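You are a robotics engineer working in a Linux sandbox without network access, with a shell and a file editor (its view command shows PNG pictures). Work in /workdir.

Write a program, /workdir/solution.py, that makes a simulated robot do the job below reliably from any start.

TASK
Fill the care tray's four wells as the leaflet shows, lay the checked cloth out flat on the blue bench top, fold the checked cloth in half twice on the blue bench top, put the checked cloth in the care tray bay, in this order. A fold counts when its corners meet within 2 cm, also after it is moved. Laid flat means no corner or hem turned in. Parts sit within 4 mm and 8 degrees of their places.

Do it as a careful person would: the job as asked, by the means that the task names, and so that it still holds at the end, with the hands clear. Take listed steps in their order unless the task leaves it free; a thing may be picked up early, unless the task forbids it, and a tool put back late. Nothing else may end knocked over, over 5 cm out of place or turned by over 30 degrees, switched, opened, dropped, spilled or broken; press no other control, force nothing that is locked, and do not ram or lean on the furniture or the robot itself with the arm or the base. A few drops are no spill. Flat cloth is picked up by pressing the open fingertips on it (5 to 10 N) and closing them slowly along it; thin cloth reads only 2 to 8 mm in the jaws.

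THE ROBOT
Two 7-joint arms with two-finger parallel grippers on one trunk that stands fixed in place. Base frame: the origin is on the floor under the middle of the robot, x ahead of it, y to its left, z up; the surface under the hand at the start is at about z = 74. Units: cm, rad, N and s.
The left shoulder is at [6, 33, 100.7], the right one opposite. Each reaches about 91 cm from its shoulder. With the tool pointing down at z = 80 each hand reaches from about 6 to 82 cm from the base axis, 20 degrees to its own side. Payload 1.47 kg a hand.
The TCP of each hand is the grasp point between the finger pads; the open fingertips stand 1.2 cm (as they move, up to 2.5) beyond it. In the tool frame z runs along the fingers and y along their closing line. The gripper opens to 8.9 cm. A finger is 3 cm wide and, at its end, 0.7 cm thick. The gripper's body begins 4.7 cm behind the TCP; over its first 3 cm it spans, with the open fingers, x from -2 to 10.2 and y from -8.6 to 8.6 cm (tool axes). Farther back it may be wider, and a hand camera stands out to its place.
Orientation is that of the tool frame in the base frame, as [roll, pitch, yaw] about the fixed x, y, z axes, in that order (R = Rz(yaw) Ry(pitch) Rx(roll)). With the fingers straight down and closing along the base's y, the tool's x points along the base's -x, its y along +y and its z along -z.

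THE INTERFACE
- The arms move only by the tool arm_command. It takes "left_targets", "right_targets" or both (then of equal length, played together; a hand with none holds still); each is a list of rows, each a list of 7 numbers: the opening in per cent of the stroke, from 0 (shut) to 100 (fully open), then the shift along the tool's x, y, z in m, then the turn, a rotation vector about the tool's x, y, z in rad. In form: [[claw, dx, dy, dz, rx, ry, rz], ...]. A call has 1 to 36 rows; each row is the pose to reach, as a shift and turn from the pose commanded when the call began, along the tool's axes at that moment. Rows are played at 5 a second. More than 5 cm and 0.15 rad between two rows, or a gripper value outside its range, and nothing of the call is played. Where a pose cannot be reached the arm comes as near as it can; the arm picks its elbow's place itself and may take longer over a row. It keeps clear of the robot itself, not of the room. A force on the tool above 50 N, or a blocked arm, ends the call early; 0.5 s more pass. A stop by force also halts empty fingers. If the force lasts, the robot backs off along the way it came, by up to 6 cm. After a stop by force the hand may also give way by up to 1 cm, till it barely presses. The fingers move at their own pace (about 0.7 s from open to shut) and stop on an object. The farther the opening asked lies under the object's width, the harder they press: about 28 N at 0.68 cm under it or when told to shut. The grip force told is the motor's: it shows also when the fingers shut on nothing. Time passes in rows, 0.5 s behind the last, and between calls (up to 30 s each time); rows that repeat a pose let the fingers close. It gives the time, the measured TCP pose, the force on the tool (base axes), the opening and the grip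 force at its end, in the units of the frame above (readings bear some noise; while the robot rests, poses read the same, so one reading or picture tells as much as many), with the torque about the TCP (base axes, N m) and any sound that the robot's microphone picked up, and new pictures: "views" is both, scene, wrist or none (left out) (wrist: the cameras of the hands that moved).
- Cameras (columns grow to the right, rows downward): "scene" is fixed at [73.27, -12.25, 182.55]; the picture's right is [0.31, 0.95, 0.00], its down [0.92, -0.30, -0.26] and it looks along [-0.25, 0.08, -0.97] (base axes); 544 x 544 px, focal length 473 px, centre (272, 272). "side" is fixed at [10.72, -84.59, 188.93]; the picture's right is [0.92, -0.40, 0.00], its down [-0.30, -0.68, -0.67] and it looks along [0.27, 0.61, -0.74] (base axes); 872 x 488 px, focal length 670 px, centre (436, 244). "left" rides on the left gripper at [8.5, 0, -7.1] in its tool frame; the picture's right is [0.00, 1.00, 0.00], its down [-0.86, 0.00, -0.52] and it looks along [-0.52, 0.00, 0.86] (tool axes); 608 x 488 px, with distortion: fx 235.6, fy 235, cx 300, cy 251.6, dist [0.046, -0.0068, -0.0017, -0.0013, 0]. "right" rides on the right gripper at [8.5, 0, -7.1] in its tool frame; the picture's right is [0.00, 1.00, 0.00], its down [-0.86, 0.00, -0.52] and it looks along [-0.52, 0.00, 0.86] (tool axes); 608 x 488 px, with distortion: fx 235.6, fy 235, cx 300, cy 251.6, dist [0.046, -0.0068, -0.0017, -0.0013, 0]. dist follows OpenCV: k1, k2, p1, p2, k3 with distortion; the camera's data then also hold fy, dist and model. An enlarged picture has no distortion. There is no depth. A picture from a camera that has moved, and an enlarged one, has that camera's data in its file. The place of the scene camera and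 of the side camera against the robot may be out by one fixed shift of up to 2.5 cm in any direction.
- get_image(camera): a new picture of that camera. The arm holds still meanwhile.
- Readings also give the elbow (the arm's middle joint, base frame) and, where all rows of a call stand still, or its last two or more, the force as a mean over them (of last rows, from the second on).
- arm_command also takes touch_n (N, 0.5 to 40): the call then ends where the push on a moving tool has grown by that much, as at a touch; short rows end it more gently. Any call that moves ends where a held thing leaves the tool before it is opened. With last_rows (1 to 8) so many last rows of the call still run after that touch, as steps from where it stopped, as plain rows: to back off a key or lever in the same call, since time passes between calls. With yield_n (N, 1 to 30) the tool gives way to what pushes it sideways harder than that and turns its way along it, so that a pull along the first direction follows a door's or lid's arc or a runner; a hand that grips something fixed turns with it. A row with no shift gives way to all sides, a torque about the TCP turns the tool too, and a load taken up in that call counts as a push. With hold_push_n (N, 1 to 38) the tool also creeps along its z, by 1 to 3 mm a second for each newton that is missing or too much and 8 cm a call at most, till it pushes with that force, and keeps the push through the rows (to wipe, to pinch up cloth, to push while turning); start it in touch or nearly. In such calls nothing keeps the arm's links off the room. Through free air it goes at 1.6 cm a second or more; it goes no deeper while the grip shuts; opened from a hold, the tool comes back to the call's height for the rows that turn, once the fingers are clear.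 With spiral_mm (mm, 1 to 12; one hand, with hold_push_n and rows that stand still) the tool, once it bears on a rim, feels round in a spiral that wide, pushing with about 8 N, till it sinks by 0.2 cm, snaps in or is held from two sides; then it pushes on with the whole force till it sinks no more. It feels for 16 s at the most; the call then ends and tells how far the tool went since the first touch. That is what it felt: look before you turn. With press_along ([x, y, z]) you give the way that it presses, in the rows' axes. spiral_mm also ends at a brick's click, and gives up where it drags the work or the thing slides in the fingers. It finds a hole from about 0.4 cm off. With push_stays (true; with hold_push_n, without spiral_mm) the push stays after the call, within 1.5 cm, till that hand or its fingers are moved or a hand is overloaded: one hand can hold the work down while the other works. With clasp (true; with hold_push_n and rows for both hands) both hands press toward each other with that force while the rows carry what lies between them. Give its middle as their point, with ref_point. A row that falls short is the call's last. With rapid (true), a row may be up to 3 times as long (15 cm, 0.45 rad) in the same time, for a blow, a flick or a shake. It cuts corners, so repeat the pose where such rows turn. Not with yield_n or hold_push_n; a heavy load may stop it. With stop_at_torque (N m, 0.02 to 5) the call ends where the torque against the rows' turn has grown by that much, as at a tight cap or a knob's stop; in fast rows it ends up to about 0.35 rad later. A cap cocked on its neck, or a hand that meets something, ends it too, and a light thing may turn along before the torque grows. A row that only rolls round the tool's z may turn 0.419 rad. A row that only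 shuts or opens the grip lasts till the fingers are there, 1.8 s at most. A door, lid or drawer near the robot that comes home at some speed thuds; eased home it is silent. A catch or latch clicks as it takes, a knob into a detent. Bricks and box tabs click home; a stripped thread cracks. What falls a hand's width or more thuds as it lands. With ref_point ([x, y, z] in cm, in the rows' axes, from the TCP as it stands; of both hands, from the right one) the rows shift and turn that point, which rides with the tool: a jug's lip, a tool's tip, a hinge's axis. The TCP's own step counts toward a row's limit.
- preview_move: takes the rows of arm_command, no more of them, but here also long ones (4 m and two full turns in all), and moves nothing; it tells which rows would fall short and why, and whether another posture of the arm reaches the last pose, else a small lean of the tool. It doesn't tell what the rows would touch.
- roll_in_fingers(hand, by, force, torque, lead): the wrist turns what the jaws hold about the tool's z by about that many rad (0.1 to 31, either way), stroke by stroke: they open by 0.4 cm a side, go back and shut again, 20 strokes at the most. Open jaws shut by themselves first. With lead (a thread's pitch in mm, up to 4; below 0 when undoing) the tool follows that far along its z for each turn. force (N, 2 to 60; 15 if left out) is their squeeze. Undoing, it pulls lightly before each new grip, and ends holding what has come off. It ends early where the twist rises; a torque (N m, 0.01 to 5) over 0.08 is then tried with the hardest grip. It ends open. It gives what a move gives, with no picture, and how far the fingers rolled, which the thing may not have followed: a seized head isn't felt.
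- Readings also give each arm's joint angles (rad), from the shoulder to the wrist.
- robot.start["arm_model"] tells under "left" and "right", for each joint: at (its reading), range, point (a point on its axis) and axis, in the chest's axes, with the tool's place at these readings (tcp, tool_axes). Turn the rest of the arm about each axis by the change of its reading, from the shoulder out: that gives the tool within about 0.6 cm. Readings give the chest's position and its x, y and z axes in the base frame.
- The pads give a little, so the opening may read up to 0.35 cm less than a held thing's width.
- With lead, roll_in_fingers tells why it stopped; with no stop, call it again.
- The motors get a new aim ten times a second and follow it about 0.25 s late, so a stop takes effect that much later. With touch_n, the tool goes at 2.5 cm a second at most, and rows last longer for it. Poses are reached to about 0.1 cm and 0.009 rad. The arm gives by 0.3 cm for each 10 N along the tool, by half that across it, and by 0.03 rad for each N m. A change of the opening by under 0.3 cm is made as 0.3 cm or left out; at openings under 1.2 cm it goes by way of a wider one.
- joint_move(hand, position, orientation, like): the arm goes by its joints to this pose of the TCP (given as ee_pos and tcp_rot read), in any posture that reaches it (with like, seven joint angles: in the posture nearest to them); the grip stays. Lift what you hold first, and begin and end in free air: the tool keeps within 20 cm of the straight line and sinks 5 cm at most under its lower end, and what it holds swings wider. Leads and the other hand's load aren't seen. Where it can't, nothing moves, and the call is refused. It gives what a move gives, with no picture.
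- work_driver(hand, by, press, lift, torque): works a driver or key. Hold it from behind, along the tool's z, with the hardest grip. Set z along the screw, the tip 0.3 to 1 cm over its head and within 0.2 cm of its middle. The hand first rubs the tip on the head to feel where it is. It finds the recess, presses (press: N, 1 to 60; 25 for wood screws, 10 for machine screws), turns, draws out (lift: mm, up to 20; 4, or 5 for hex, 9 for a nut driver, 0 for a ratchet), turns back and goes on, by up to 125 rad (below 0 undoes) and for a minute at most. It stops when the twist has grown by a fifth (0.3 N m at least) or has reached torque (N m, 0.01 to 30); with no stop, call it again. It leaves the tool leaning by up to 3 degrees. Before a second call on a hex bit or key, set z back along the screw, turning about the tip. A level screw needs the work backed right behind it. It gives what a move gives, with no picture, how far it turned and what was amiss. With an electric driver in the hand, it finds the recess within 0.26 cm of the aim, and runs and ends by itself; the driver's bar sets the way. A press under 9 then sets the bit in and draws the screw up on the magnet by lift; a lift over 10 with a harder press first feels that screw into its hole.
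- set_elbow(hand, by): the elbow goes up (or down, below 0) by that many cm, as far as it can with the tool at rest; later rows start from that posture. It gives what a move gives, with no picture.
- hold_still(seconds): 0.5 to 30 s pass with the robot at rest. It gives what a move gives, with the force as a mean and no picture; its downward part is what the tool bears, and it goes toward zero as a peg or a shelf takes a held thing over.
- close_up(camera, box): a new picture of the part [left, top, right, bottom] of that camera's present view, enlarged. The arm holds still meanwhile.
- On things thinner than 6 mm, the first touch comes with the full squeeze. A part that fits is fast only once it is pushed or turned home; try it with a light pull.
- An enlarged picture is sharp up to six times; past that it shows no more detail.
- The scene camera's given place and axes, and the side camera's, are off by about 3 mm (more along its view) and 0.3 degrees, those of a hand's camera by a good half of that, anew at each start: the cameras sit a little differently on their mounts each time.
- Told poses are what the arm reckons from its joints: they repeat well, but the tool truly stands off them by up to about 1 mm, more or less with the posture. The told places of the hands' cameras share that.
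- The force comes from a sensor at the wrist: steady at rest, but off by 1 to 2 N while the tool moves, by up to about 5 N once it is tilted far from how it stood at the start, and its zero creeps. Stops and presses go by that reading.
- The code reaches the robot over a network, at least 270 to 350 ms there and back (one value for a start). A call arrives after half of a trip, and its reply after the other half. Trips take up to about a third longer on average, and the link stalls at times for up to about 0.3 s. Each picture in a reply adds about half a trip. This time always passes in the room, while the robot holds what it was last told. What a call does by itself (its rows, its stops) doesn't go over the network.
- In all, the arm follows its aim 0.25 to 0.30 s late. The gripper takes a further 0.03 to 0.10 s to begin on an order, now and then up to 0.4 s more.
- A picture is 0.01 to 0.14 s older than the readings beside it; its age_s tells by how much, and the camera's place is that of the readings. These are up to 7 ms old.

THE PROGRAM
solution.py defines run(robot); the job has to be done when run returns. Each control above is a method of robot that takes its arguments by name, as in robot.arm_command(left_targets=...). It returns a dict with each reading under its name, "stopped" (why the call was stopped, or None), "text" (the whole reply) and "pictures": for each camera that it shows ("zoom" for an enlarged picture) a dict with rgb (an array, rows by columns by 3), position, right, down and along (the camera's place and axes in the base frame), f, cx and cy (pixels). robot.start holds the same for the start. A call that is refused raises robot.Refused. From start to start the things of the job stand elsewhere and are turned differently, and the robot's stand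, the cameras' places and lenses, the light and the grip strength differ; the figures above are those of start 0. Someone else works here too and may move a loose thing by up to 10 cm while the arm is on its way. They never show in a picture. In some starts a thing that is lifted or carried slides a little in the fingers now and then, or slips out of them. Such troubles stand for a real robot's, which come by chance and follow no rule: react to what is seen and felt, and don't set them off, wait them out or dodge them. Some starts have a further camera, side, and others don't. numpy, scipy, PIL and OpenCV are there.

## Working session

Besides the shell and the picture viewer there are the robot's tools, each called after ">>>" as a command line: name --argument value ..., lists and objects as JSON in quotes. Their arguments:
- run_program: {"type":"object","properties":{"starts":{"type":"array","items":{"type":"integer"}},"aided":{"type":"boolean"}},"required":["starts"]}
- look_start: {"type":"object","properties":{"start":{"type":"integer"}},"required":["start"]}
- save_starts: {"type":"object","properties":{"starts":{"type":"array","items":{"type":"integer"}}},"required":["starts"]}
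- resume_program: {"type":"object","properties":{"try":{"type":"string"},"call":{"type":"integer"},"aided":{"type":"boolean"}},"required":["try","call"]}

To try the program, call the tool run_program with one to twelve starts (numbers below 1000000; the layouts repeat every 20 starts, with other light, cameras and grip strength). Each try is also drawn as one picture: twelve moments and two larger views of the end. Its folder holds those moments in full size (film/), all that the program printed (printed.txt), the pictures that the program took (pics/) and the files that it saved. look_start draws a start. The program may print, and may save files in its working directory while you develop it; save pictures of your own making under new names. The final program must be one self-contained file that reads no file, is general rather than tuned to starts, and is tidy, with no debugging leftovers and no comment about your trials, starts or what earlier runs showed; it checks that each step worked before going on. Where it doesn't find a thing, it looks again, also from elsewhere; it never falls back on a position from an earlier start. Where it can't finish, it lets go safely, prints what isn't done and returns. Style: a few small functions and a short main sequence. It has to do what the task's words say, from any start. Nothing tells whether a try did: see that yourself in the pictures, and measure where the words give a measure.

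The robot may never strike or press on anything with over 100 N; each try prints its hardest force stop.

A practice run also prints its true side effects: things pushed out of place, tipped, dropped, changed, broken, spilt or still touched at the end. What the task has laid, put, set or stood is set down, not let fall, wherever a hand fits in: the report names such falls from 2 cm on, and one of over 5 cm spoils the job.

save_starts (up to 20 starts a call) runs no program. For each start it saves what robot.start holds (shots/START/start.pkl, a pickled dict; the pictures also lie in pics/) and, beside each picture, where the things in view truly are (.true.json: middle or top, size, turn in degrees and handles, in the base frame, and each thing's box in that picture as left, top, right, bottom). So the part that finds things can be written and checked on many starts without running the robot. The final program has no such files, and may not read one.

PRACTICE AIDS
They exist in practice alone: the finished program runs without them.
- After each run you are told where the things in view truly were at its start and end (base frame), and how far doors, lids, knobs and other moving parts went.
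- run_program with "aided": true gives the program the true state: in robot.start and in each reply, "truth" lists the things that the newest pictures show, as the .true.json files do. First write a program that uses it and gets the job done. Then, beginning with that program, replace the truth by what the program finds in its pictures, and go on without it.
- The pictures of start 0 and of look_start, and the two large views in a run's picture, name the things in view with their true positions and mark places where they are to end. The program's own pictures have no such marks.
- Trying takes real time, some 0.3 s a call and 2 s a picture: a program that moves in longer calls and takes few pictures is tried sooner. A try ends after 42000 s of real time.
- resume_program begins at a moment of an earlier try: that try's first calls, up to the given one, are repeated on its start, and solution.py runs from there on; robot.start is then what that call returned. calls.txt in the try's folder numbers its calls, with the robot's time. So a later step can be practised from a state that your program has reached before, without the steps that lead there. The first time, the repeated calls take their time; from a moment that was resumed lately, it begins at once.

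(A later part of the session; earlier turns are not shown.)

```bash
cd /workdir; cat src/m6_spread.py
```

```text
# ---------------------------------------------------------------- lifting and laying the cloth

PARKED = {"left": spot((30, 52), 25, 40, 45), "right": spot((38, -42), 25, -15, 45)}

# Where a hand pinches, which way from there is to lead when the cloth is laid, and the jaws' opening. A hand that takes
# the foot of a sloping ridge leans up the slope; as the ridge is levelled, it draws back and stays lower than the other.
Pinch = namedtuple("Pinch", "xy facing opening slope", defaults=[np.zeros(2)])

# A hand's way leads over the cloth, onto it, up, over to the laying's course, out to the full width and along it.
Plan = namedtuple("Plan", "merit ways middle direction laying")
OVER, ONTO, UP, HIGH, ACROSS, TAUT, READY = range(7)
RIDGE = 7.5          # how high a pinch is lifted straight up
PLY = 0.117          # what each thickness of cloth adds to the jaws' opening

# A manner of laying held cloth down. The course is that of the fingertips: how far ahead of the laid cloth's
# middle, how high, and how far the wrist leads. The cover is the bench that it takes: how far ahead and to each side.
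# The pace is the way gone in one row, and the jaws let go by opening to so many per cent.
Laying = namedtuple("Laying", "course cover pace release")
BY_TIP = Laying(((-23, 47, 0), (-23, 45, 0), (22, 3, 0), (24, 0.6, 0)), ((-26, 8), (0, 17), (27, 3)), 2, 45)
SPREADING = ((-23.5, 36, 0), (-23.5, 32, 0), (-10.5, 24, 0), (10.5, 4, 0), (13.5, 3, 0), (13.5, 0.4, 0))
BY_EDGE = Laying(SPREADING, ((-17, 15), (0, 22), (17, 17)), 2, 45)
BY_HEM = Laying(SPREADING, ((-22, 17), (0, 20), (17, 17)), 2, 45)
FIRST_FOLD = Laying(((-15, 20, 0), (-15, 17, 0), (-7, 12.5, 10), (4, 2.3, 25), (7, 1.3, 25)), ((-11, 17), (9, 17)), 2, 30)
SECOND_FOLD = Laying(((-15, 20, 15), (-15, 17, 15), (-7, 8, 20), (4, 2.2, 25), (8, 1.5, 25)), ((-15, 10), (10, 10)), 14, 30)


def park(rig, hand):
    if length(rig.at(hand)[:3] - PARKED[hand][:3]) > 3:
        rise(rig, hand, 18)
        rig.swing(hand, PARKED[hand]) or rig.move({hand: [PARKED[hand]]})


def look_at_cloth(rig, things, beyond=0):
    """The cloth as seen from above, or from so much farther out. The search begins where it is expected."""
    for centre in (things.cloth, *CLOTH_LOOKOUTS):
        for _ in range(3):
            hand, other = HANDS[::-1] if length(centre - SHOULDER["right"][:2]) < 78 else HANDS
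            park(rig, other)
            rise(rig, hand, 18)
            outward, tilt = bearing(hand, centre), np.clip(length(centre - SHOULDER[hand][:2]) - 12, 15, 31)
            rig.swing(hand, vantage(centre + (beyond + 0.8 * (20 - tilt)) * heading(outward), 35, outward, 100, tilt))
            view = snapshot(rig, hand, centre, 32)
            things.note_bench(view, centre)
            cloth = Cloth(view, grid(centre, 32, 0.1), things.tray, things.near_edge)
            if cloth.share <= SCRAP:
                break
            things.cloth = cloth.centre
            if length(cloth.centre - centre) < 7:
                if DEBUG: show(rig, cloth, things)
                return cloth
            centre = cloth.centre
    raise Trouble("the cloth is not to be seen")


def winding(hand, way):
    """How far the wrist winds up along a way whose yaws run on without a jump."""
    turns = np.array([s[3] - bearing(hand, s) for s in way])
    return np.abs(turns - turns[0] + wrap(turns[0])).max()


def room_along(things, hand, way):
    return min(things.room(hand_points(reaching(hand, s))) for s in way)


def best_way_round(things, hand, way, liking, settled=None):
    """The half turn, if any, that keeps a wrist from its stop and gives the hand most room, as far as its way is settled."""
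    def merit(turn):
        turned_way = way + [0, 0, 0, turn, 0, 0, 0]
        room = room_along(things, hand, turned_way[:settled])
        return min(room - 1, 0, (160 - winding(hand, turned_way)) / 4) - liking * turn / 180 - winding(hand, turned_way) / 1000

    turn = max((0, 180), key=merit)
    return turn, merit(turn)


def home_of(things):
    """The middle of the part of the bench where both hands work best."""
    return np.array([max(48, things.near_edge + 20), max(things.tray.centre[1] + 42, 4)])


def best_middle(things, laying, courses, direction):
    """Where to lay the cloth for the most room and reach to spare, and a merit for that place."""
    home = home_of(things)
    middles = grid(home, 18, 1.5).reshape(-1, 2)
    cover = turned([(ahead, way * side) for ahead, side in laying.cover for way in (-1, 1)], direction)
    margins = [things.free_bench(middles[:, None] + cover).min(1) - 1]
    for hand, course in courses.items():
        for s in [*course[1:], *np.linspace(course[-3], course[-1], 4)[1:3]]:
            leaning = s.copy()
            leaning[5:] += (15 if s[2] < 5 else 30 - length(s[5:])) * heading(bearing(hand, s[:2] + home))
            margins.append(0.6 * reach_left(hand, leaning, middles))
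            if s[2] < 25:
                margins.append(things.room(hand_points(s) + np.c_[middles, np.zeros(len(middles))][:, None]) - 1)
        margins.append(0.6 * (41.5 - reach_left(hand, course[-1], middles)) + 1.5)
        if laying is FIRST_FOLD:
            next_pinch = 7 * heading(direction) * SIDE[hand] * np.sign(heading(direction)[1])
            margins.append(0.6 * reach_left(hand, spot(next_pinch, 0.5, 0, 0), middles) - 0.5)
    upright = np.min([reach_left(hand, course[-1], middles) for hand, course in courses.items()], axis=0)
    merits = np.minimum(np.min(margins, axis=0), 1.5) + 0.25 * np.minimum(upright, 1) - 0.05 * np.linalg.norm(middles - home, axis=1)
    return middles[np.argmax(merits)], merits.max()


def can_pinch(things, hand, s):
    return (reach_left(hand, s)[0] > 0 and things.room(hand_points(s)) > 0
            and s[0] > things.near_edge + 1.5 and s[1] < things.left_edge - 1.5)


def hands_clear(ways):
    """Whether two hands keep clear of each other at each spot of their ways."""
    return len(ways) == 1 or all(spatial.distance.cdist(hand_points(a), hand_points(b)).min() > 1.2
                                 for a, b in zip(*ways.values()))


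def plans(things, pinches, laying, facing, directions, merit=0, width=None):
    """Plans to pinch the cloth and lay it with its facing side toward each of some directions."""
    centre = np.mean([pinch.xy for pinch in pinches.values()], axis=0)
    span = np.ptp([pinch.xy @ heading(facing + 90) for pinch in pinches.values()])
    width = span if width is None else width
    height = min(laying.course[0][1], 20 if span else np.inf)
    for rank, direction in enumerate(directions):
        ways, worth = {}, merit - 0.15 * rank
        for hand, (xy, own, opening, slope) in pinches.items():
            side = np.sign(round((xy - centre) @ heading(facing + 90)))
            yaw, aside = facing + 90 * side, side * max(14 - span / 2, 0) * heading(facing + 90)
            first, lower_by = yaw + wrap(own - facing), 0.06 * length(slope)
            way = [spot(xy + aside, 16, first, opening), spot(xy + 0.07 * slope, 0.5, first, opening, slope),
                   spot(xy, RIDGE - lower_by, first, 0), spot(xy, height - lower_by, yaw, 0)]
            for apart, (ahead, high, lead) in [(min(span, width), laying.course[0])] + [(width, p) for p in laying.course]:
                way.append(spot(home_of(things) + turned((ahead, side * apart / 2), direction), max(high - lower_by, min(high, 0.8)),
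                                yaw + wrap(direction - facing), 0, -lead * heading(direction)))
            way = np.array(way)
            turn, ease = best_way_round(things, hand, way[ONTO:], 0.4 * abs(side) + 9 * (0 < span < 24), settled=1)
            way[:, 3] += turn
            way[ONTO] = reaching(hand, way[ONTO], level=True)
            way[ACROSS:, :2] -= home_of(things)
            ways[hand], worth = way, worth + ease - 0.1 * length(way[ONTO, 5:] - slope)
        middle, room = best_middle(things, laying, {hand: way[TAUT:] for hand, way in ways.items()}, direction)
        for way in ways.values():
            way[ACROSS:, :2] += middle
        if room > -4 and hands_clear(ways) and all(
                can_pinch(things, hand, way[ONTO]) and winding(hand, way) < 170 for hand, way in ways.items()):
            yield Plan(worth + room, ways, middle, direction, laying)


def pair_plans(things, a, b, laying, slants, merit=0, width=None):
    """Plans for two pinches, with either hand at the first. They lay the cloth at each of some slants
    from the course that has the hands side by side."""
    for hands in (HANDS, HANDS[::-1]):
        pinches = dict(zip(hands, (a, b)))
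        pair = angle_of(pinches["left"].xy - pinches["right"].xy)
        awkward = abs(wrap(pair - 90 - np.mean([bearing(hand, pinch.xy) for hand, pinch in pinches.items()])))
        across = 1 if wrap(pair - angle_of(heading(a.facing) + heading(b.facing))) > 0 else -1
        if awkward < 105:
            yield from plans(things, pinches, laying, pair - 90 * across,
                             90 - 90 * across + np.array(slants), merit - (awkward / 80) ** 2, width)


def first_possible(rig, choices):
    """The best of some plans that the arms can follow, with an idle hand out of the way, or None."""
    ranked = sorted(choices, key=lambda plan: -plan.merit)
    for plan in islice((plan for plan in ranked if hands_clear(rig.paths(plan.ways, 4, 12))), 8):
        for hand in set(HANDS) - set(plan.ways):
            park(rig, hand)
        if rig.can_move(plan.ways):
            if DEBUG: print('  plan merit %.1f' % plan.merit, plan.middle.round(), plan.direction, {h: np.round(w[[1, 4, -1]][:, [0, 1, 3]]).tolist() for h, w in plan.ways.items()})
            return plan
    return None


def holding(rig, hands, plies=1):
    return all(rig.opening(hand) > (plies - 0.5) * PLY for hand in hands)


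def closing(rig, spots, drift):
    """For each hand, the spots in which its fingers close along the bench while it drifts by so much."""
    return {hand: [spot(s[:2] + np.array(drift) * (1 - grip / s[4]), rig.at(hand)[2], s[3], grip, s[5:])
                   for grip in [s[4]] * 5 + list(np.arange(s[4] - 7, 14, -7)) + [0] * 4] for hand, s in spots.items()}


def unpinch(rig, spots, drift=(0, 0)):
    """Opens the fingers while they press on the cloth, which smooths their pleats out again."""
    rig.play({hand: path[:2:-1] for hand, path in closing(rig, spots, drift).items()}, hold_push_n=4)
    rig.move({hand: [rig.shifted(hand, up=4)] for hand in spots}, step=2)


def pinch_up(rig, spots, plies=1, drift=(0, 0), push=6):
    """Presses the open fingertips on the cloth and closes them along it. True if each hand then holds enough."""
    if not rig.move({hand: [s + [0, 0, 3, 0, 0, 0, 0]] for hand, s in spots.items()}):
        return False
    rig.move({hand: [s] for hand, s in spots.items()}, step=0.5, touch_n=5)
    rig.play(closing(rig, spots, drift), hold_push_n=push)
    rig.move({hand: [rig.shifted(hand, up=0.3)] for hand in spots}, rest=2)
    if DEBUG: info(rig, spots, 'pinch')
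    if holding(rig, spots, plies):
        return True
    unpinch(rig, spots, drift)
    return False


def pinch_doubled(rig, spots):
    """Pinches a doubled cloth at its crease and lifts that. Both layers then rise in a ridge that runs to the open side,
    between the fingers of the other hand, which close on it. A ridge that they do not get is smoothed out again."""
    (first, crease), (second, hems) = spots.items()
    if not (rig.move({hand: [s + [0, 0, 6, 0, 0, 0, 0]] for hand, s in spots.items()})
            and pinch_up(rig, {first: crease}, plies=3)):
        return False
    shutting = [spot(hems[:2], 1.2, hems[3], grip, hems[5:]) for grip in (hems[4], 30, 0, 0, 0)]
    for heights in ((3, RIDGE), (RIDGE, RIDGE + 1.5)):
        lifting = [spot(crease[:2], height, crease[3], 0, crease[5:]) for height in heights]
        if rig.move({first: lifting, second: shutting[:1] * 2}, step=1.2) and holding(rig, [first]):
            rig.play({second: shutting})
            if DEBUG: info(rig, spots, 'doubled')
            if holding(rig, [second], plies=4) and not holding(rig, [second], plies=9):
                return True
    rig.move({hand: [spot(s[:2], 0.5, s[3], 0, s[5:])] for hand, s in spots.items()}, step=0.5, touch_n=5)
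    unpinch(rig, spots)
    return False


def lower(rig, hand, height):
    rig.move({hand: [rig.shifted(hand, up=height - rig.at(hand)[2])]}, step=0.5, touch_n=5)


def let_go(rig, hands, opening=45):
    rig.move({hand: [rig.shifted(hand, grip=opening)] for hand in hands}, rest=1)
    rig.move({hand: [rig.shifted(hand, -8 * rig.pose(hand)[1][:2, 2], 8)] for hand in hands}, step=2)


def put_down(rig, ways):
    """Lays whatever still hangs from the hands on the bench, along the rest of their ways if they can."""
    if any(holding(rig, [hand]) for hand in ways):
        stage = READY if rig.at(next(iter(ways)))[2] > 15 else -2
        if not any(rig.move({hand: way[first:] for hand, way in ways.items()}, step=2) for first in (stage, -2)):
            for hand in ways:
                lower(rig, hand, 1.5)
    let_go(rig, ways)


def relay(rig, things, plan):
    """Pinches the cloth, lifts it and lays it down. True if all went as planned."""
    ways = plan.ways

    def follow(first, last, **options):
        return rig.move({hand: way[first:last] for hand, way in ways.items()}, **options) and holding(rig, ways)

    follow(OVER, ONTO)
    take = pinch_doubled if plan.laying is SECOND_FOLD else pinch_up
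    if not take(rig, {hand: way[ONTO] for hand, way in ways.items()}):
        let_go(rig, ways)
        return False
    things.cloth = plan.middle
    done = follow(UP, TAUT, step=2.5)
    if done and all(length(way[TAUT] - way[ACROSS]) > 0.2 for way in ways.values()):
        if not follow(TAUT, READY, step=0.4, touch_n=4):
            for hand, way in ways.items():
                way[TAUT:, :2] += rig.at(hand)[:2] - way[TAUT, :2] + 0.7 * unit(way[ACROSS, :2] - way[TAUT, :2])
    done = done and follow(READY, READY + 1, step=3, rest=3)
    if DEBUG: cc(rig, 'hang'); info(rig, ways)
    done = done and follow(READY + 1, None, step=plan.laying.pace, rest=1, rapid=plan.laying.pace > 5)
    if done:
        let_go(rig, ways, plan.laying.release)
    else:
        put_down(rig, ways)
    return done


# ---------------------------------------------------------------- spreading the cloth

SQUARE_ON = (0, 15, -15, 30, -30)
MENDS = 2            # how often a tucked corner is worked on before the cloth is turned over
BITES = (1.1, 2.6)   # how much of a curled tip is taken at first, and if it still stands up after that

# The fingertips' course with a curled tip: how far in from where they took it, and how high.
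UNCURLING = ((1.4, 3.5), (9, 10), (17, 7), (18, 1.5), (18, 1.5), (17, 7), (9, 10), (3, 6), (0.2, 2.2))

# Two holds on one hem, and the length of hem between them.
Hem = namedtuple("Hem", "merit a b run")


def hems_of(cloth):
    """The hems that run between two corners, or from one corner as far as they can be followed."""
    corners = [(index, cloth.corner(index)) for index, _ in cloth.tips()]
    corners = [(index, holds) for index, holds in corners if holds[0].sure > 0.55]
    for a, b in combinations([hold for _, holds in corners for hold in holds], 2):
        join = unit(b.xy - a.xy)
        fit = min(a.along @ join, -b.along @ join)
        if a.kind == b.kind and a.side != b.side and fit > 0 and 20 < length(b.xy - a.xy) < CLOTH + 1.5:
            same_face = cross(a.along, a.inward) * cross(b.along, b.inward) < 0
            yield Hem(1 + a.sure + b.sure + fit - 2 * (not same_face), a, b, CLOTH - 0.2)
    for index, holds in corners:
        for way, hold in zip((1, -1), holds):
            end, run = cloth.hem_end(index, way, hold.kind)
            if end and length(end.xy - hold.xy) > 17:
                yield Hem(hold.sure + run / CLOTH, hold, end, run)


def hem_plans(things, cloth, hem, turn_over=False):
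    """Plans to lift the cloth by a hem. Where corners may lie on each other, a deeper pinch takes the upper one."""
    inset = 5 if hem.b.side and cloth.share < 0.58 else 1.7
    pinches = (Pinch(hold.xy + 3.2 * hold.inward + inset * abs(hold.side) * hold.along,
                     angle_of(hold.inward if turn_over else -hold.inward), 45) for hold in (hem.a, hem.b))
    return pair_plans(things, *pinches, BY_HEM, SQUARE_ON, hem.merit, hem.run - inset * (1 + abs(hem.b.side)))


def edge_plans(things, cloth):
    """Plans to lift the cloth by the ends of a long side of its outline, so that all other folds fall open."""
    hull = cv2.approxPolyDP(cv2.convexHull(cloth.outline.astype(np.float32)), 2, True)[:, 0]
    for a, b in zip(hull, np.roll(hull, 1, axis=0)):
        ends = [cloth.inside(end, 2.5) for end in (a, b)]
        span, outward = length(ends[0] - ends[1]), angle_of(ends[0] - ends[1]) + 90
        outward += 180 * (heading(outward) @ (a + b - 2 * cloth.centre) < 0)
        if 16 < span < 40:
            yield from pair_plans(things, *(Pinch(end, outward, 45) for end in ends), BY_EDGE, SQUARE_ON[:3],
                                  -abs(span - 27) / 5, min(span + 10, 38))


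def tip_pinches(cloth, inset):
    """Places to lift the cloth by one hand, the best first: true corners, other sharp points, its middle."""
    pinches = [(-9, Pinch(cloth.inside(cloth.centre, 4), facing, 50)) for facing in (0, 90)]
    for index, angle in cloth.tips():
        xy, sure = cloth.outline[index], cloth.corner(index)[0].sure
        inward = unit(cloth.stretch(index, -4, 4).mean(0) - xy)
        pinches.append((2 * ramp(sure, 0.5, 0.9) - angle / 100 - 0.02 * xy[0], Pinch(xy + inset * inward, angle_of(-inward), 50)))
    return [pinch for _, pinch in sorted(pinches, key=lambda pair: -pair[0])]


def tip_plans(things, cloth, layered):
    """Plans to lift the cloth by one hand. Where layers end together, a deeper pinch takes the upper one."""
    for pinch in tip_pinches(cloth, 5.5 if layered else 3.3):
        yield chain(*(plans(things, {hand: pinch}, BY_TIP, pinch.facing, (90, 70, 110, 270, 250, 290)) for hand in HANDS))


def wipe(rig, things, ends, outward, distance):
    """Strokes two corners outward and draws the cloth their way, which pulls its curls and pleats flat.
    The stroke is as long as there is room for. False if there is none."""
    ends = ends[np.argsort(-ends[:, 1])]
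    wider = 0.4 + np.clip((CLOTH - length(ends[0] - ends[1])) / 2 - 0.2, 0, 2)
    for stroke in np.arange(distance, 1, -1):
        ways = {}
        for hand, corner, other in zip(HANDS, ends, ends[::-1]):
            along = unit(other - corner)
            way = np.array([spot(corner - back * outward + aside * along, height, angle_of(-along), 0) for back, aside, height
                            in ((3.5, 3.5, 14), (3.5, 3.5, 0.7), (1.2, 1.5, 0.5), (1.2 - stroke, 1.5 - wider, 0.5))])
            way[:, 3] += best_way_round(things, hand, way, 0.4)[0]
            ways[hand] = way
        if (things.free_bench(ends + (stroke - 1.2) * outward).min() > -0.5 and hands_clear(rig.paths(ways, 4, 12))
                and all(room_along(things, hand, way) > 0.3 for hand, way in ways.items())):
            break
    else:
        return False
    if rig.move({hand: way[:2] for hand, way in ways.items()}):
        rig.move({hand: way[2:3] for hand, way in ways.items()}, step=0.7)
        rig.play({hand: [reaching(hand, way[2] + share * (way[3] - way[2]))
                         for share in (0, 0, 0, 0.15, 0.3, 0.5, 0.7, 0.85, 1, 1)] for hand, way in ways.items()}, hold_push_n=4)
        if DEBUG: info(rig, ways, 'wipe'); say('WIPE', stroke)
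    rig.move({hand: [rig.shifted(hand, up=8)] for hand in ways}, step=3)
    return True


def mending_ways(things, hand, corner, inward, gap):
    """Ways to lift a corner by its diagonal, set it down farther out and stroke it back in, each with another bite."""
    deep = 2 * max(gap - 1.3, 0)
    for bite, slant in ((4.6, 0), (5.3, 15), (4.2, -20)):
        way = np.array([spot(corner + (bite + deep - out) * inward, height, angle_of(-inward) + slant, grip) for out, height, grip in (
            (0, 14, 45), (0, 0.5, 45), (0, 2.5 + deep, 0), (1.5 + deep, 2.5 + deep, 0), (1.5, 0.3, 0), (-0.3, 0.3, 45))])
        way[:, 3] += best_way_round(things, hand, way, 0)[0]
        way[1:] = [reaching(hand, s, level=True) for s in way[1:]]
        if all(can_pinch(things, hand, s) for s in way[1:]):
            yield way


def handiest(xy):
    """The hands, first the one that works better at a place."""
    return sorted(HANDS, key=lambda hand: length(xy - SHOULDER[hand][:2] - 30 * heading(0)))


def mend(rig, things, corner, inward, gap):
    """Rolls out the tip of a corner that is tucked under by a gap. False if there is no room for that."""
    hand, other = handiest(corner)
    ways = list(mending_ways(things, hand, corner, inward, gap))
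    if not ways:
        return False
    park(rig, other)
    for way, push in zip(ways, (6, 9, 9)):
        if rig.move({hand: way[:1]}) and pinch_up(rig, {hand: way[1]}, push=push):
            rig.move({hand: way[2:5]}, step=1)
            unpinch(rig, {hand: way[5]}, -1.8 * inward)
            break
    let_go(rig, [hand])
    return True


def uncurl(rig, things, corner, inward, bite):
    """Takes a corner that curls up by its tip and lays it over and back. That bends the tip the other way,
    so that it will not turn in under a fold. False if there is no room for that."""
    hand, other = handiest(corner)
    way = np.array([spot(corner + (bite + inset) * inward, height, angle_of(inward) + 90, 0)
                    for inset, height in ((0, 14), (0, 0.5), (0, 0.5), *UNCURLING)])
    way[:2, 4] = jaws(2 * bite + 1)
    way[:, 3] += best_way_round(things, hand, way, 0)[0]
    if room_along(things, hand, way) < 0.3 or length(reaching(hand, way[1])[5:]) > 15:
        return False
    park(rig, other)
    if rig.move({hand: way[:3]}, rest=3) and holding(rig, [hand]):
        if DEBUG: say('UNCURL')
        rig.move({hand: way[3:]}, step=1.5)
    let_go(rig, [hand], 20)
    return True


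class Spreader:
    """Opens the cloth out step by step, and remembers what the last steps did."""

    def __init__(self):
        self.wipes, self.missed, self.held = [], [], []
        self.widest, self.stuck, self.mends, self.bites = 0, 0, 0, BITES

    def is_new(self, plan):
        """False for a plan that pinches where pinches have just failed, or where the cloth was last held in vain.
        A fold that stayed in a wide open cloth also stays when that is held by the opposite side."""
        pinches = [way[ONTO, :2] for way in plan.ways.values()]
        if self.stuck and self.widest > 0.65 and len(pinches) == len(self.held) == 2:
            if abs(unit(np.subtract(*pinches)) @ unit(np.subtract(*self.held))) > 0.7:
                return False
        tried = [(places, 3) for places in self.missed] + [(self.held, 10)] * (self.stuck > 0 or len(self.held) == 1)
        return not any(spatial.distance.cdist(pinches, places).min(1).max() < reach
                       for places, reach in tried if len(places) == len(pinches))

    def smooth(self, rig, things, cloth):
        """Wipes, mends or uncurls a cloth that is nearly flat. False if nothing of this is due."""
        corners, gaps = cloth.oblong()
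        while self.wipes and cloth.share > 0.86:
            direction, distance = self.wipes.pop(0)
            ends = np.argsort(corners @ heading(direction))[2:]
            if gaps[ends].max() > 2.6:
                break
            if wipe(rig, things, corners[ends], unit(corners[ends].mean(0) - corners.mean(0)), distance):
                return True
        self.wipes = []
        worst = np.argmax(cloth.bluntness())
        inward = unit(corners.mean(0) - corners[worst])
        if (self.mends < MENDS and cloth.has_size(0) and not cloth.lies_folded(0)
                and mend(rig, things, corners[worst], inward, gaps[worst])):
            if DEBUG: say('MEND', gaps[worst].round(1))
            away = 180 * (inward[0] < 0)
            self.mends, self.wipes = self.mends + 1, [(away, 4), (away + 180, 2)]
            return True
        if not (self.bites and cloth.lies_folded(0)):
            return False
        bite, *self.bites = self.bites
        heights = cloth.corner_heights(look_at_cloth(rig, things, beyond=-14))
        if DEBUG: tips(rig, corners, heights)
        return any([uncurl(rig, things, corner, unit(cloth.centre - corner), bite) for corner in corners[heights > 0.6]])

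    def choices(self, things, cloth, turn_over):
        """Groups of plans, the best first: by two hands while that opens the cloth wider, else by one."""
        hems = sorted(hems_of(cloth), key=lambda hem: -hem.merit)
        if turn_over:
            tuck = cloth.oblong()[0][np.argmax(cloth.bluntness())]
            yield from (hem_plans(things, cloth, hem, turn_over) for hem in hems
                        if min(length(hem.a.xy - tuck), length(hem.b.xy - tuck)) > 10)
        if self.stuck < 3:
            yield from (hem_plans(things, cloth, hem) for hem in hems)
            yield edge_plans(things, cloth)
        yield from tip_plans(things, cloth, layered=len(self.held) == 1 or cloth.has_size(2, leeway=3))

    def lift(self, rig, things, cloth):
        """Lifts the cloth and lays it down once; upside down if a small tuck will not come out."""
        if not self.missed:
            self.stuck = 0 if cloth.share > self.widest + 0.04 else self.stuck + 1
            self.widest = max(self.widest, cloth.share)
        turn_over = cloth.share > 0.93 and (self.stuck > 0 or self.mends == MENDS)
        if turn_over:
            self.widest, self.stuck = 0, 0
        for choices in self.choices(things, cloth, turn_over):
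            plan = first_possible(rig, filter(self.is_new, choices))
            if plan:
                done = relay(rig, things, plan)
                if DEBUG: say(('TIP' if len(plan.ways) == 1 else ('FLIP' if turn_over else 'HEM') if plan.laying is BY_HEM else 'EDGE') + ('' if done else ' FAILED'), plan.direction)
                self.widest, self.mends, self.bites = self.widest * (plan.laying is not BY_TIP), 0, BITES
                if done:
                    self.wipes = [(plan.direction + 180, 6), (plan.direction, 2)] * (plan.laying is not BY_TIP)
                    self.held = [way[-1, :2] for way in plan.ways.values()]
                self.missed = [] if done else self.missed[-2:] + [[way[ONTO, :2] for way in plan.ways.values()]]
                return
        if DEBUG: say('NOPLAN')
        self.missed, self.held, self.stuck = [], [], 0
        survey(rig, things)
```

```bash
cd /workdir; cat src/m1_motion.py; ls runs/126_start214; grep -n -i -E "UNCURL|STOP|SHORT|MEND|FLIP|height" runs/126_start214/log.txt | cut -c1-220 | tail -40
```

```text
class Trouble(Exception):
    """A step cannot be finished."""


class Undone(Exception):
    """The cloth has to be spread out again."""


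# ---------------------------------------------------------------- geometry

def heading(angle):
    return np.array([np.cos(np.radians(angle)), np.sin(np.radians(angle))])


def angle_of(v):
    return float(np.degrees(np.arctan2(v[1], v[0])))


def wrap(angle, period=360):
    return (angle + period / 2) % period - period / 2


def length(v):
    return float(np.linalg.norm(v))


def unit(v):
    return np.asarray(v, float) / max(length(v), 1e-9)


def turned(points, angle):
    """Points in the plane, turned about the origin."""
    return np.asarray(points, float) @ np.array([heading(angle), heading(angle + 90)])


def bearing(hand, xy):
    """The direction in which a place lies from a hand's shoulder."""
    return angle_of(np.asarray(xy[:2]) - SHOULDER[hand][:2])


def spot(xy, height, yaw, grip, lean=(0, 0)):
    """A hand's pose: where its fingertips are, which way its camera side faces,
    its opening in per cent, and by how much its fingers lean toward x and y."""
    return np.array([xy[0], xy[1], height, yaw, grip, lean[0], lean[1]], float)


def tool_pose(s):
    """The TCP's position and axes at a spot."""
    upright = Rotation.from_euler("xyz", [180, 0, s[3]], degrees=True)
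    axes = (Rotation.from_rotvec([s[6], -s[5], 0], degrees=True) * upright).as_matrix()
    return np.array([s[0], s[1], BENCH_Z + s[2]]) - FINGERTIP * axes[:, 2], axes


def reach_left(hand, s, shifts=np.zeros((1, 2))):
    """How much of the arm's reach is to spare at a spot, for each of some shifts of it."""
    position, axes = tool_pose(s)
    arm = position + np.c_[shifts, np.zeros(len(shifts))] - 24.7 * axes[:, 2] - SHOULDER[hand]
    sideways = arm - np.outer(arm @ axes[:, 2], axes[:, 2])
    return 62.5 - np.linalg.norm(arm - 7.6 * sideways / np.linalg.norm(sideways, axis=1, keepdims=True), axis=1)


def reaching(hand, s, level=False):
    """The spot with its fingers leaning outward as far as the arm's reach needs; if level, both tips stay at one height."""
    s, outward = s.copy(), heading(bearing(hand, s))
    if level:
        outward = heading(s[3]) * np.sign(heading(s[3]) @ outward)
    for _ in range(20 if level else 50):
        if reach_left(hand, s)[0] > 0:
            break
        s[5:] += outward
    return s


def posture(model, chest, position, axes):
    """Joint angles that reach a pose with the elbow up."""
    points = np.array(model["point"]) + chest
    joints = np.array(model["axis"])
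    aim = np.radians(angle_of(position - points[0]))
    turn = wrap(np.arctan2(axes[1, 0], axes[0, 0]) - aim, 2 * np.pi)
    low, high = np.array(model["range"]).T + [[0.05], [-0.05]]

    def miss(q):
        tcp = np.array(model["tcp"]) + chest
        tool = np.array(model["tool_axes"]).T
        for i in reversed(range(7)):
            step = Rotation.from_rotvec(joints[i] * (q[i] - model["at"][i])).as_matrix()
            tcp, tool = points[i] + step @ (tcp - points[i]), step @ tool
        return np.r_[(tcp - position) / 30, Rotation.from_matrix(tool @ axes.T).as_rotvec(), 0.02 * q[2]]

    guess = np.array([aim, 0, 0, 1.6, 0, 1.5, -turn]) * [joints[0, 2], 1, 1, 1, 1, 1, joints[0, 2]]
    return optimize.least_squares(miss, np.clip(guess, low, high), bounds=(low, high)).x


# ---------------------------------------------------------------- moving

class Rig:
    """The robot with its newest readings."""

    def __init__(self, robot):
        self.robot = robot
        self.now = robot.start
        self.lens_error = {h: np.zeros(3) for h in HANDS}
        self.grip = {h: round(100 * min(1, self.opening(h) / STROKE)) * (self.opening(h) > 1.2) for h in HANDS}

    def call(self, control, **arguments):
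        reply = getattr(self.robot, control)(**arguments)
        if "left_ee_pos" in reply:
            self.now = reply
        return reply

    def opening(self, hand):
        return self.now[hand + "_opening"]

    def is_gripping(self, hand):
        return self.now[hand + "_finger_force"] > 2 and self.opening(hand) > 0.08

    def pose(self, hand):
        axes = Rotation.from_euler("xyz", self.now[hand + "_tcp_rot"]).as_matrix()
        return np.array(self.now[hand + "_ee_pos"], float), axes

    def at(self, hand):
        """The hand's present spot; its yaw tells how far the wrist is wound up."""
        position, axes = self.pose(hand)
        tip = position + FINGERTIP * axes[:, 2]
        lean = unit(axes[:2, 2]) * np.degrees(np.arccos(np.clip(-axes[2, 2], -1, 1)))
        yaw = angle_of(Rotation.from_rotvec([-lean[1], lean[0], 0], degrees=True).apply(axes[:, 0]))
        wound = bearing(hand, tip) + SIDE[hand] * np.degrees(self.now[hand + "_joint angles"][6])
        return spot(tip, tip[2] - BENCH_Z, wound + wrap(yaw - wound), self.grip[hand], lean)

    def shifted(self, hand, by=(0, 0), up=0, grip=None):
        s = self.at(hand)
        s[:3] += [by[0], by[1], up]
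        s[4] = s[4] if grip is None else grip
        return s

    def rows(self, paths):
        """Paths of spots as the robot takes them: as shifts and turns from where each hand is."""
        rows = {}
        for hand, path in paths.items():
            origin, frame = self.pose(hand)
            rows[hand + "_targets"] = [
                [float(grip), *(frame.T @ (position - origin) / 100).tolist(),
                 *Rotation.from_matrix(frame.T @ axes).as_rotvec().tolist()]
                for grip, position, axes in ((s[4], *tool_pose(s)) for s in path)]
        return rows

    def play(self, paths, **options):
        """Plays one spot a row. True if every hand got to its last one."""
        for first in range(0, len(next(iter(paths.values()))), 36):
            piece = {hand: path[first:first + 36] for hand, path in paths.items()}
            self.grip.update({hand: path[-1][4] for hand, path in piece.items()})
            if self.call("arm_command", **self.rows(piece), **options)["stopped"]:
                return False
            if "hold_push_n" not in options and any(
                    length(self.pose(hand)[0] - tool_pose(path[-1])[0]) > 0.8 for hand, path in piece.items()):
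                return False
        return True

    def paths(self, ways, step, turn):
        """Fills in between each hand's spots, keeping the hands in step with each other."""
        last = {hand: self.at(hand) for hand in ways}
        paths = {hand: [] for hand in ways}
        for targets in zip(*ways.values()):
            goal = {hand: reaching(hand, s) for hand, s in zip(ways, targets)}
            count = 1
            for hand, s in goal.items():
                s[3] = bearing(hand, s) + wrap(s[3] - bearing(hand, s))
                change = s - last[hand]
                count = max(count, length(change[:3]) / step, (abs(change[3]) + length(change[5:])) / turn)
            shares = np.linspace(0, 1, int(np.ceil(count)) + 1)[1:]
            for hand, s in goal.items():
                paths[hand] += [last[hand] + share * (s - last[hand]) for share in shares]
            last = goal
        return paths

    def move(self, ways, step=4.0, rest=0, **options):
        """Takes each hand through its list of spots."""
        return self.play({hand: path + path[-1:] * rest for hand, path in self.paths(ways, step, 7.5).items()}, **options)

    def can_move(self, ways):
        try:
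            reply = self.call("preview_move", **self.rows(self.paths(ways, 40, 60)))
        except self.robot.Refused as e:
            if DEBUG: print('   preview refused', str(e)[:150])
            return False
        if DEBUG: print('   preview', reply['text'][:260].replace('\n', ' '))
        return not any("short" in name for name in reply)

    def swing(self, hand, s):
        """Takes a hand to a spot by its joints, which also brings the elbow back up."""
        position, axes = tool_pose(reaching(hand, s))
        like = posture(self.robot.start["arm_model"][hand], np.array(self.now["chest position"]), position, axes)
        try:
            self.call("joint_move", hand=hand, position=position.tolist(), like=like.tolist(),
                      orientation=Rotation.from_matrix(axes).as_euler("xyz").tolist())
        except self.robot.Refused:
            return False
        return self.grip[hand] == s[4] or self.move({hand: [s]})
calls.txt
film
film.png
log.txt
looks.pkl
pics
printed.txt
solution.py
14:   STOP call 17 t=47.9 stopped in row 6 (right hand): the force on the tool changed by as much as was asked; the 
24:   STOP call 32 t=79.8 stopped in row 6 (right hand): the force on the tool changed by as much as was asked; the 
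34:   STOP call 47 t=104.2 stopped in row 6 (right hand): the force on the tool changed by as much as was asked; the 
44:   STOP call 62 t=134.0 stopped in row 6 (right hand): the force on the tool changed by as much as was asked; the 
61:   STOP call 107 t=239.3 stopped in row 10 (left hand): the force on the tool changed by as much as was asked; the 
123:   STOP call 228 t=569.9 stopped in row 4 (right hand): the held thing left the tool; the commanded pose is now the
170:MEND 2.2
181:MEND 2.2
198:FLIP 180
227:UNCURL
231:UNCURL
236:MEND 0.9
```

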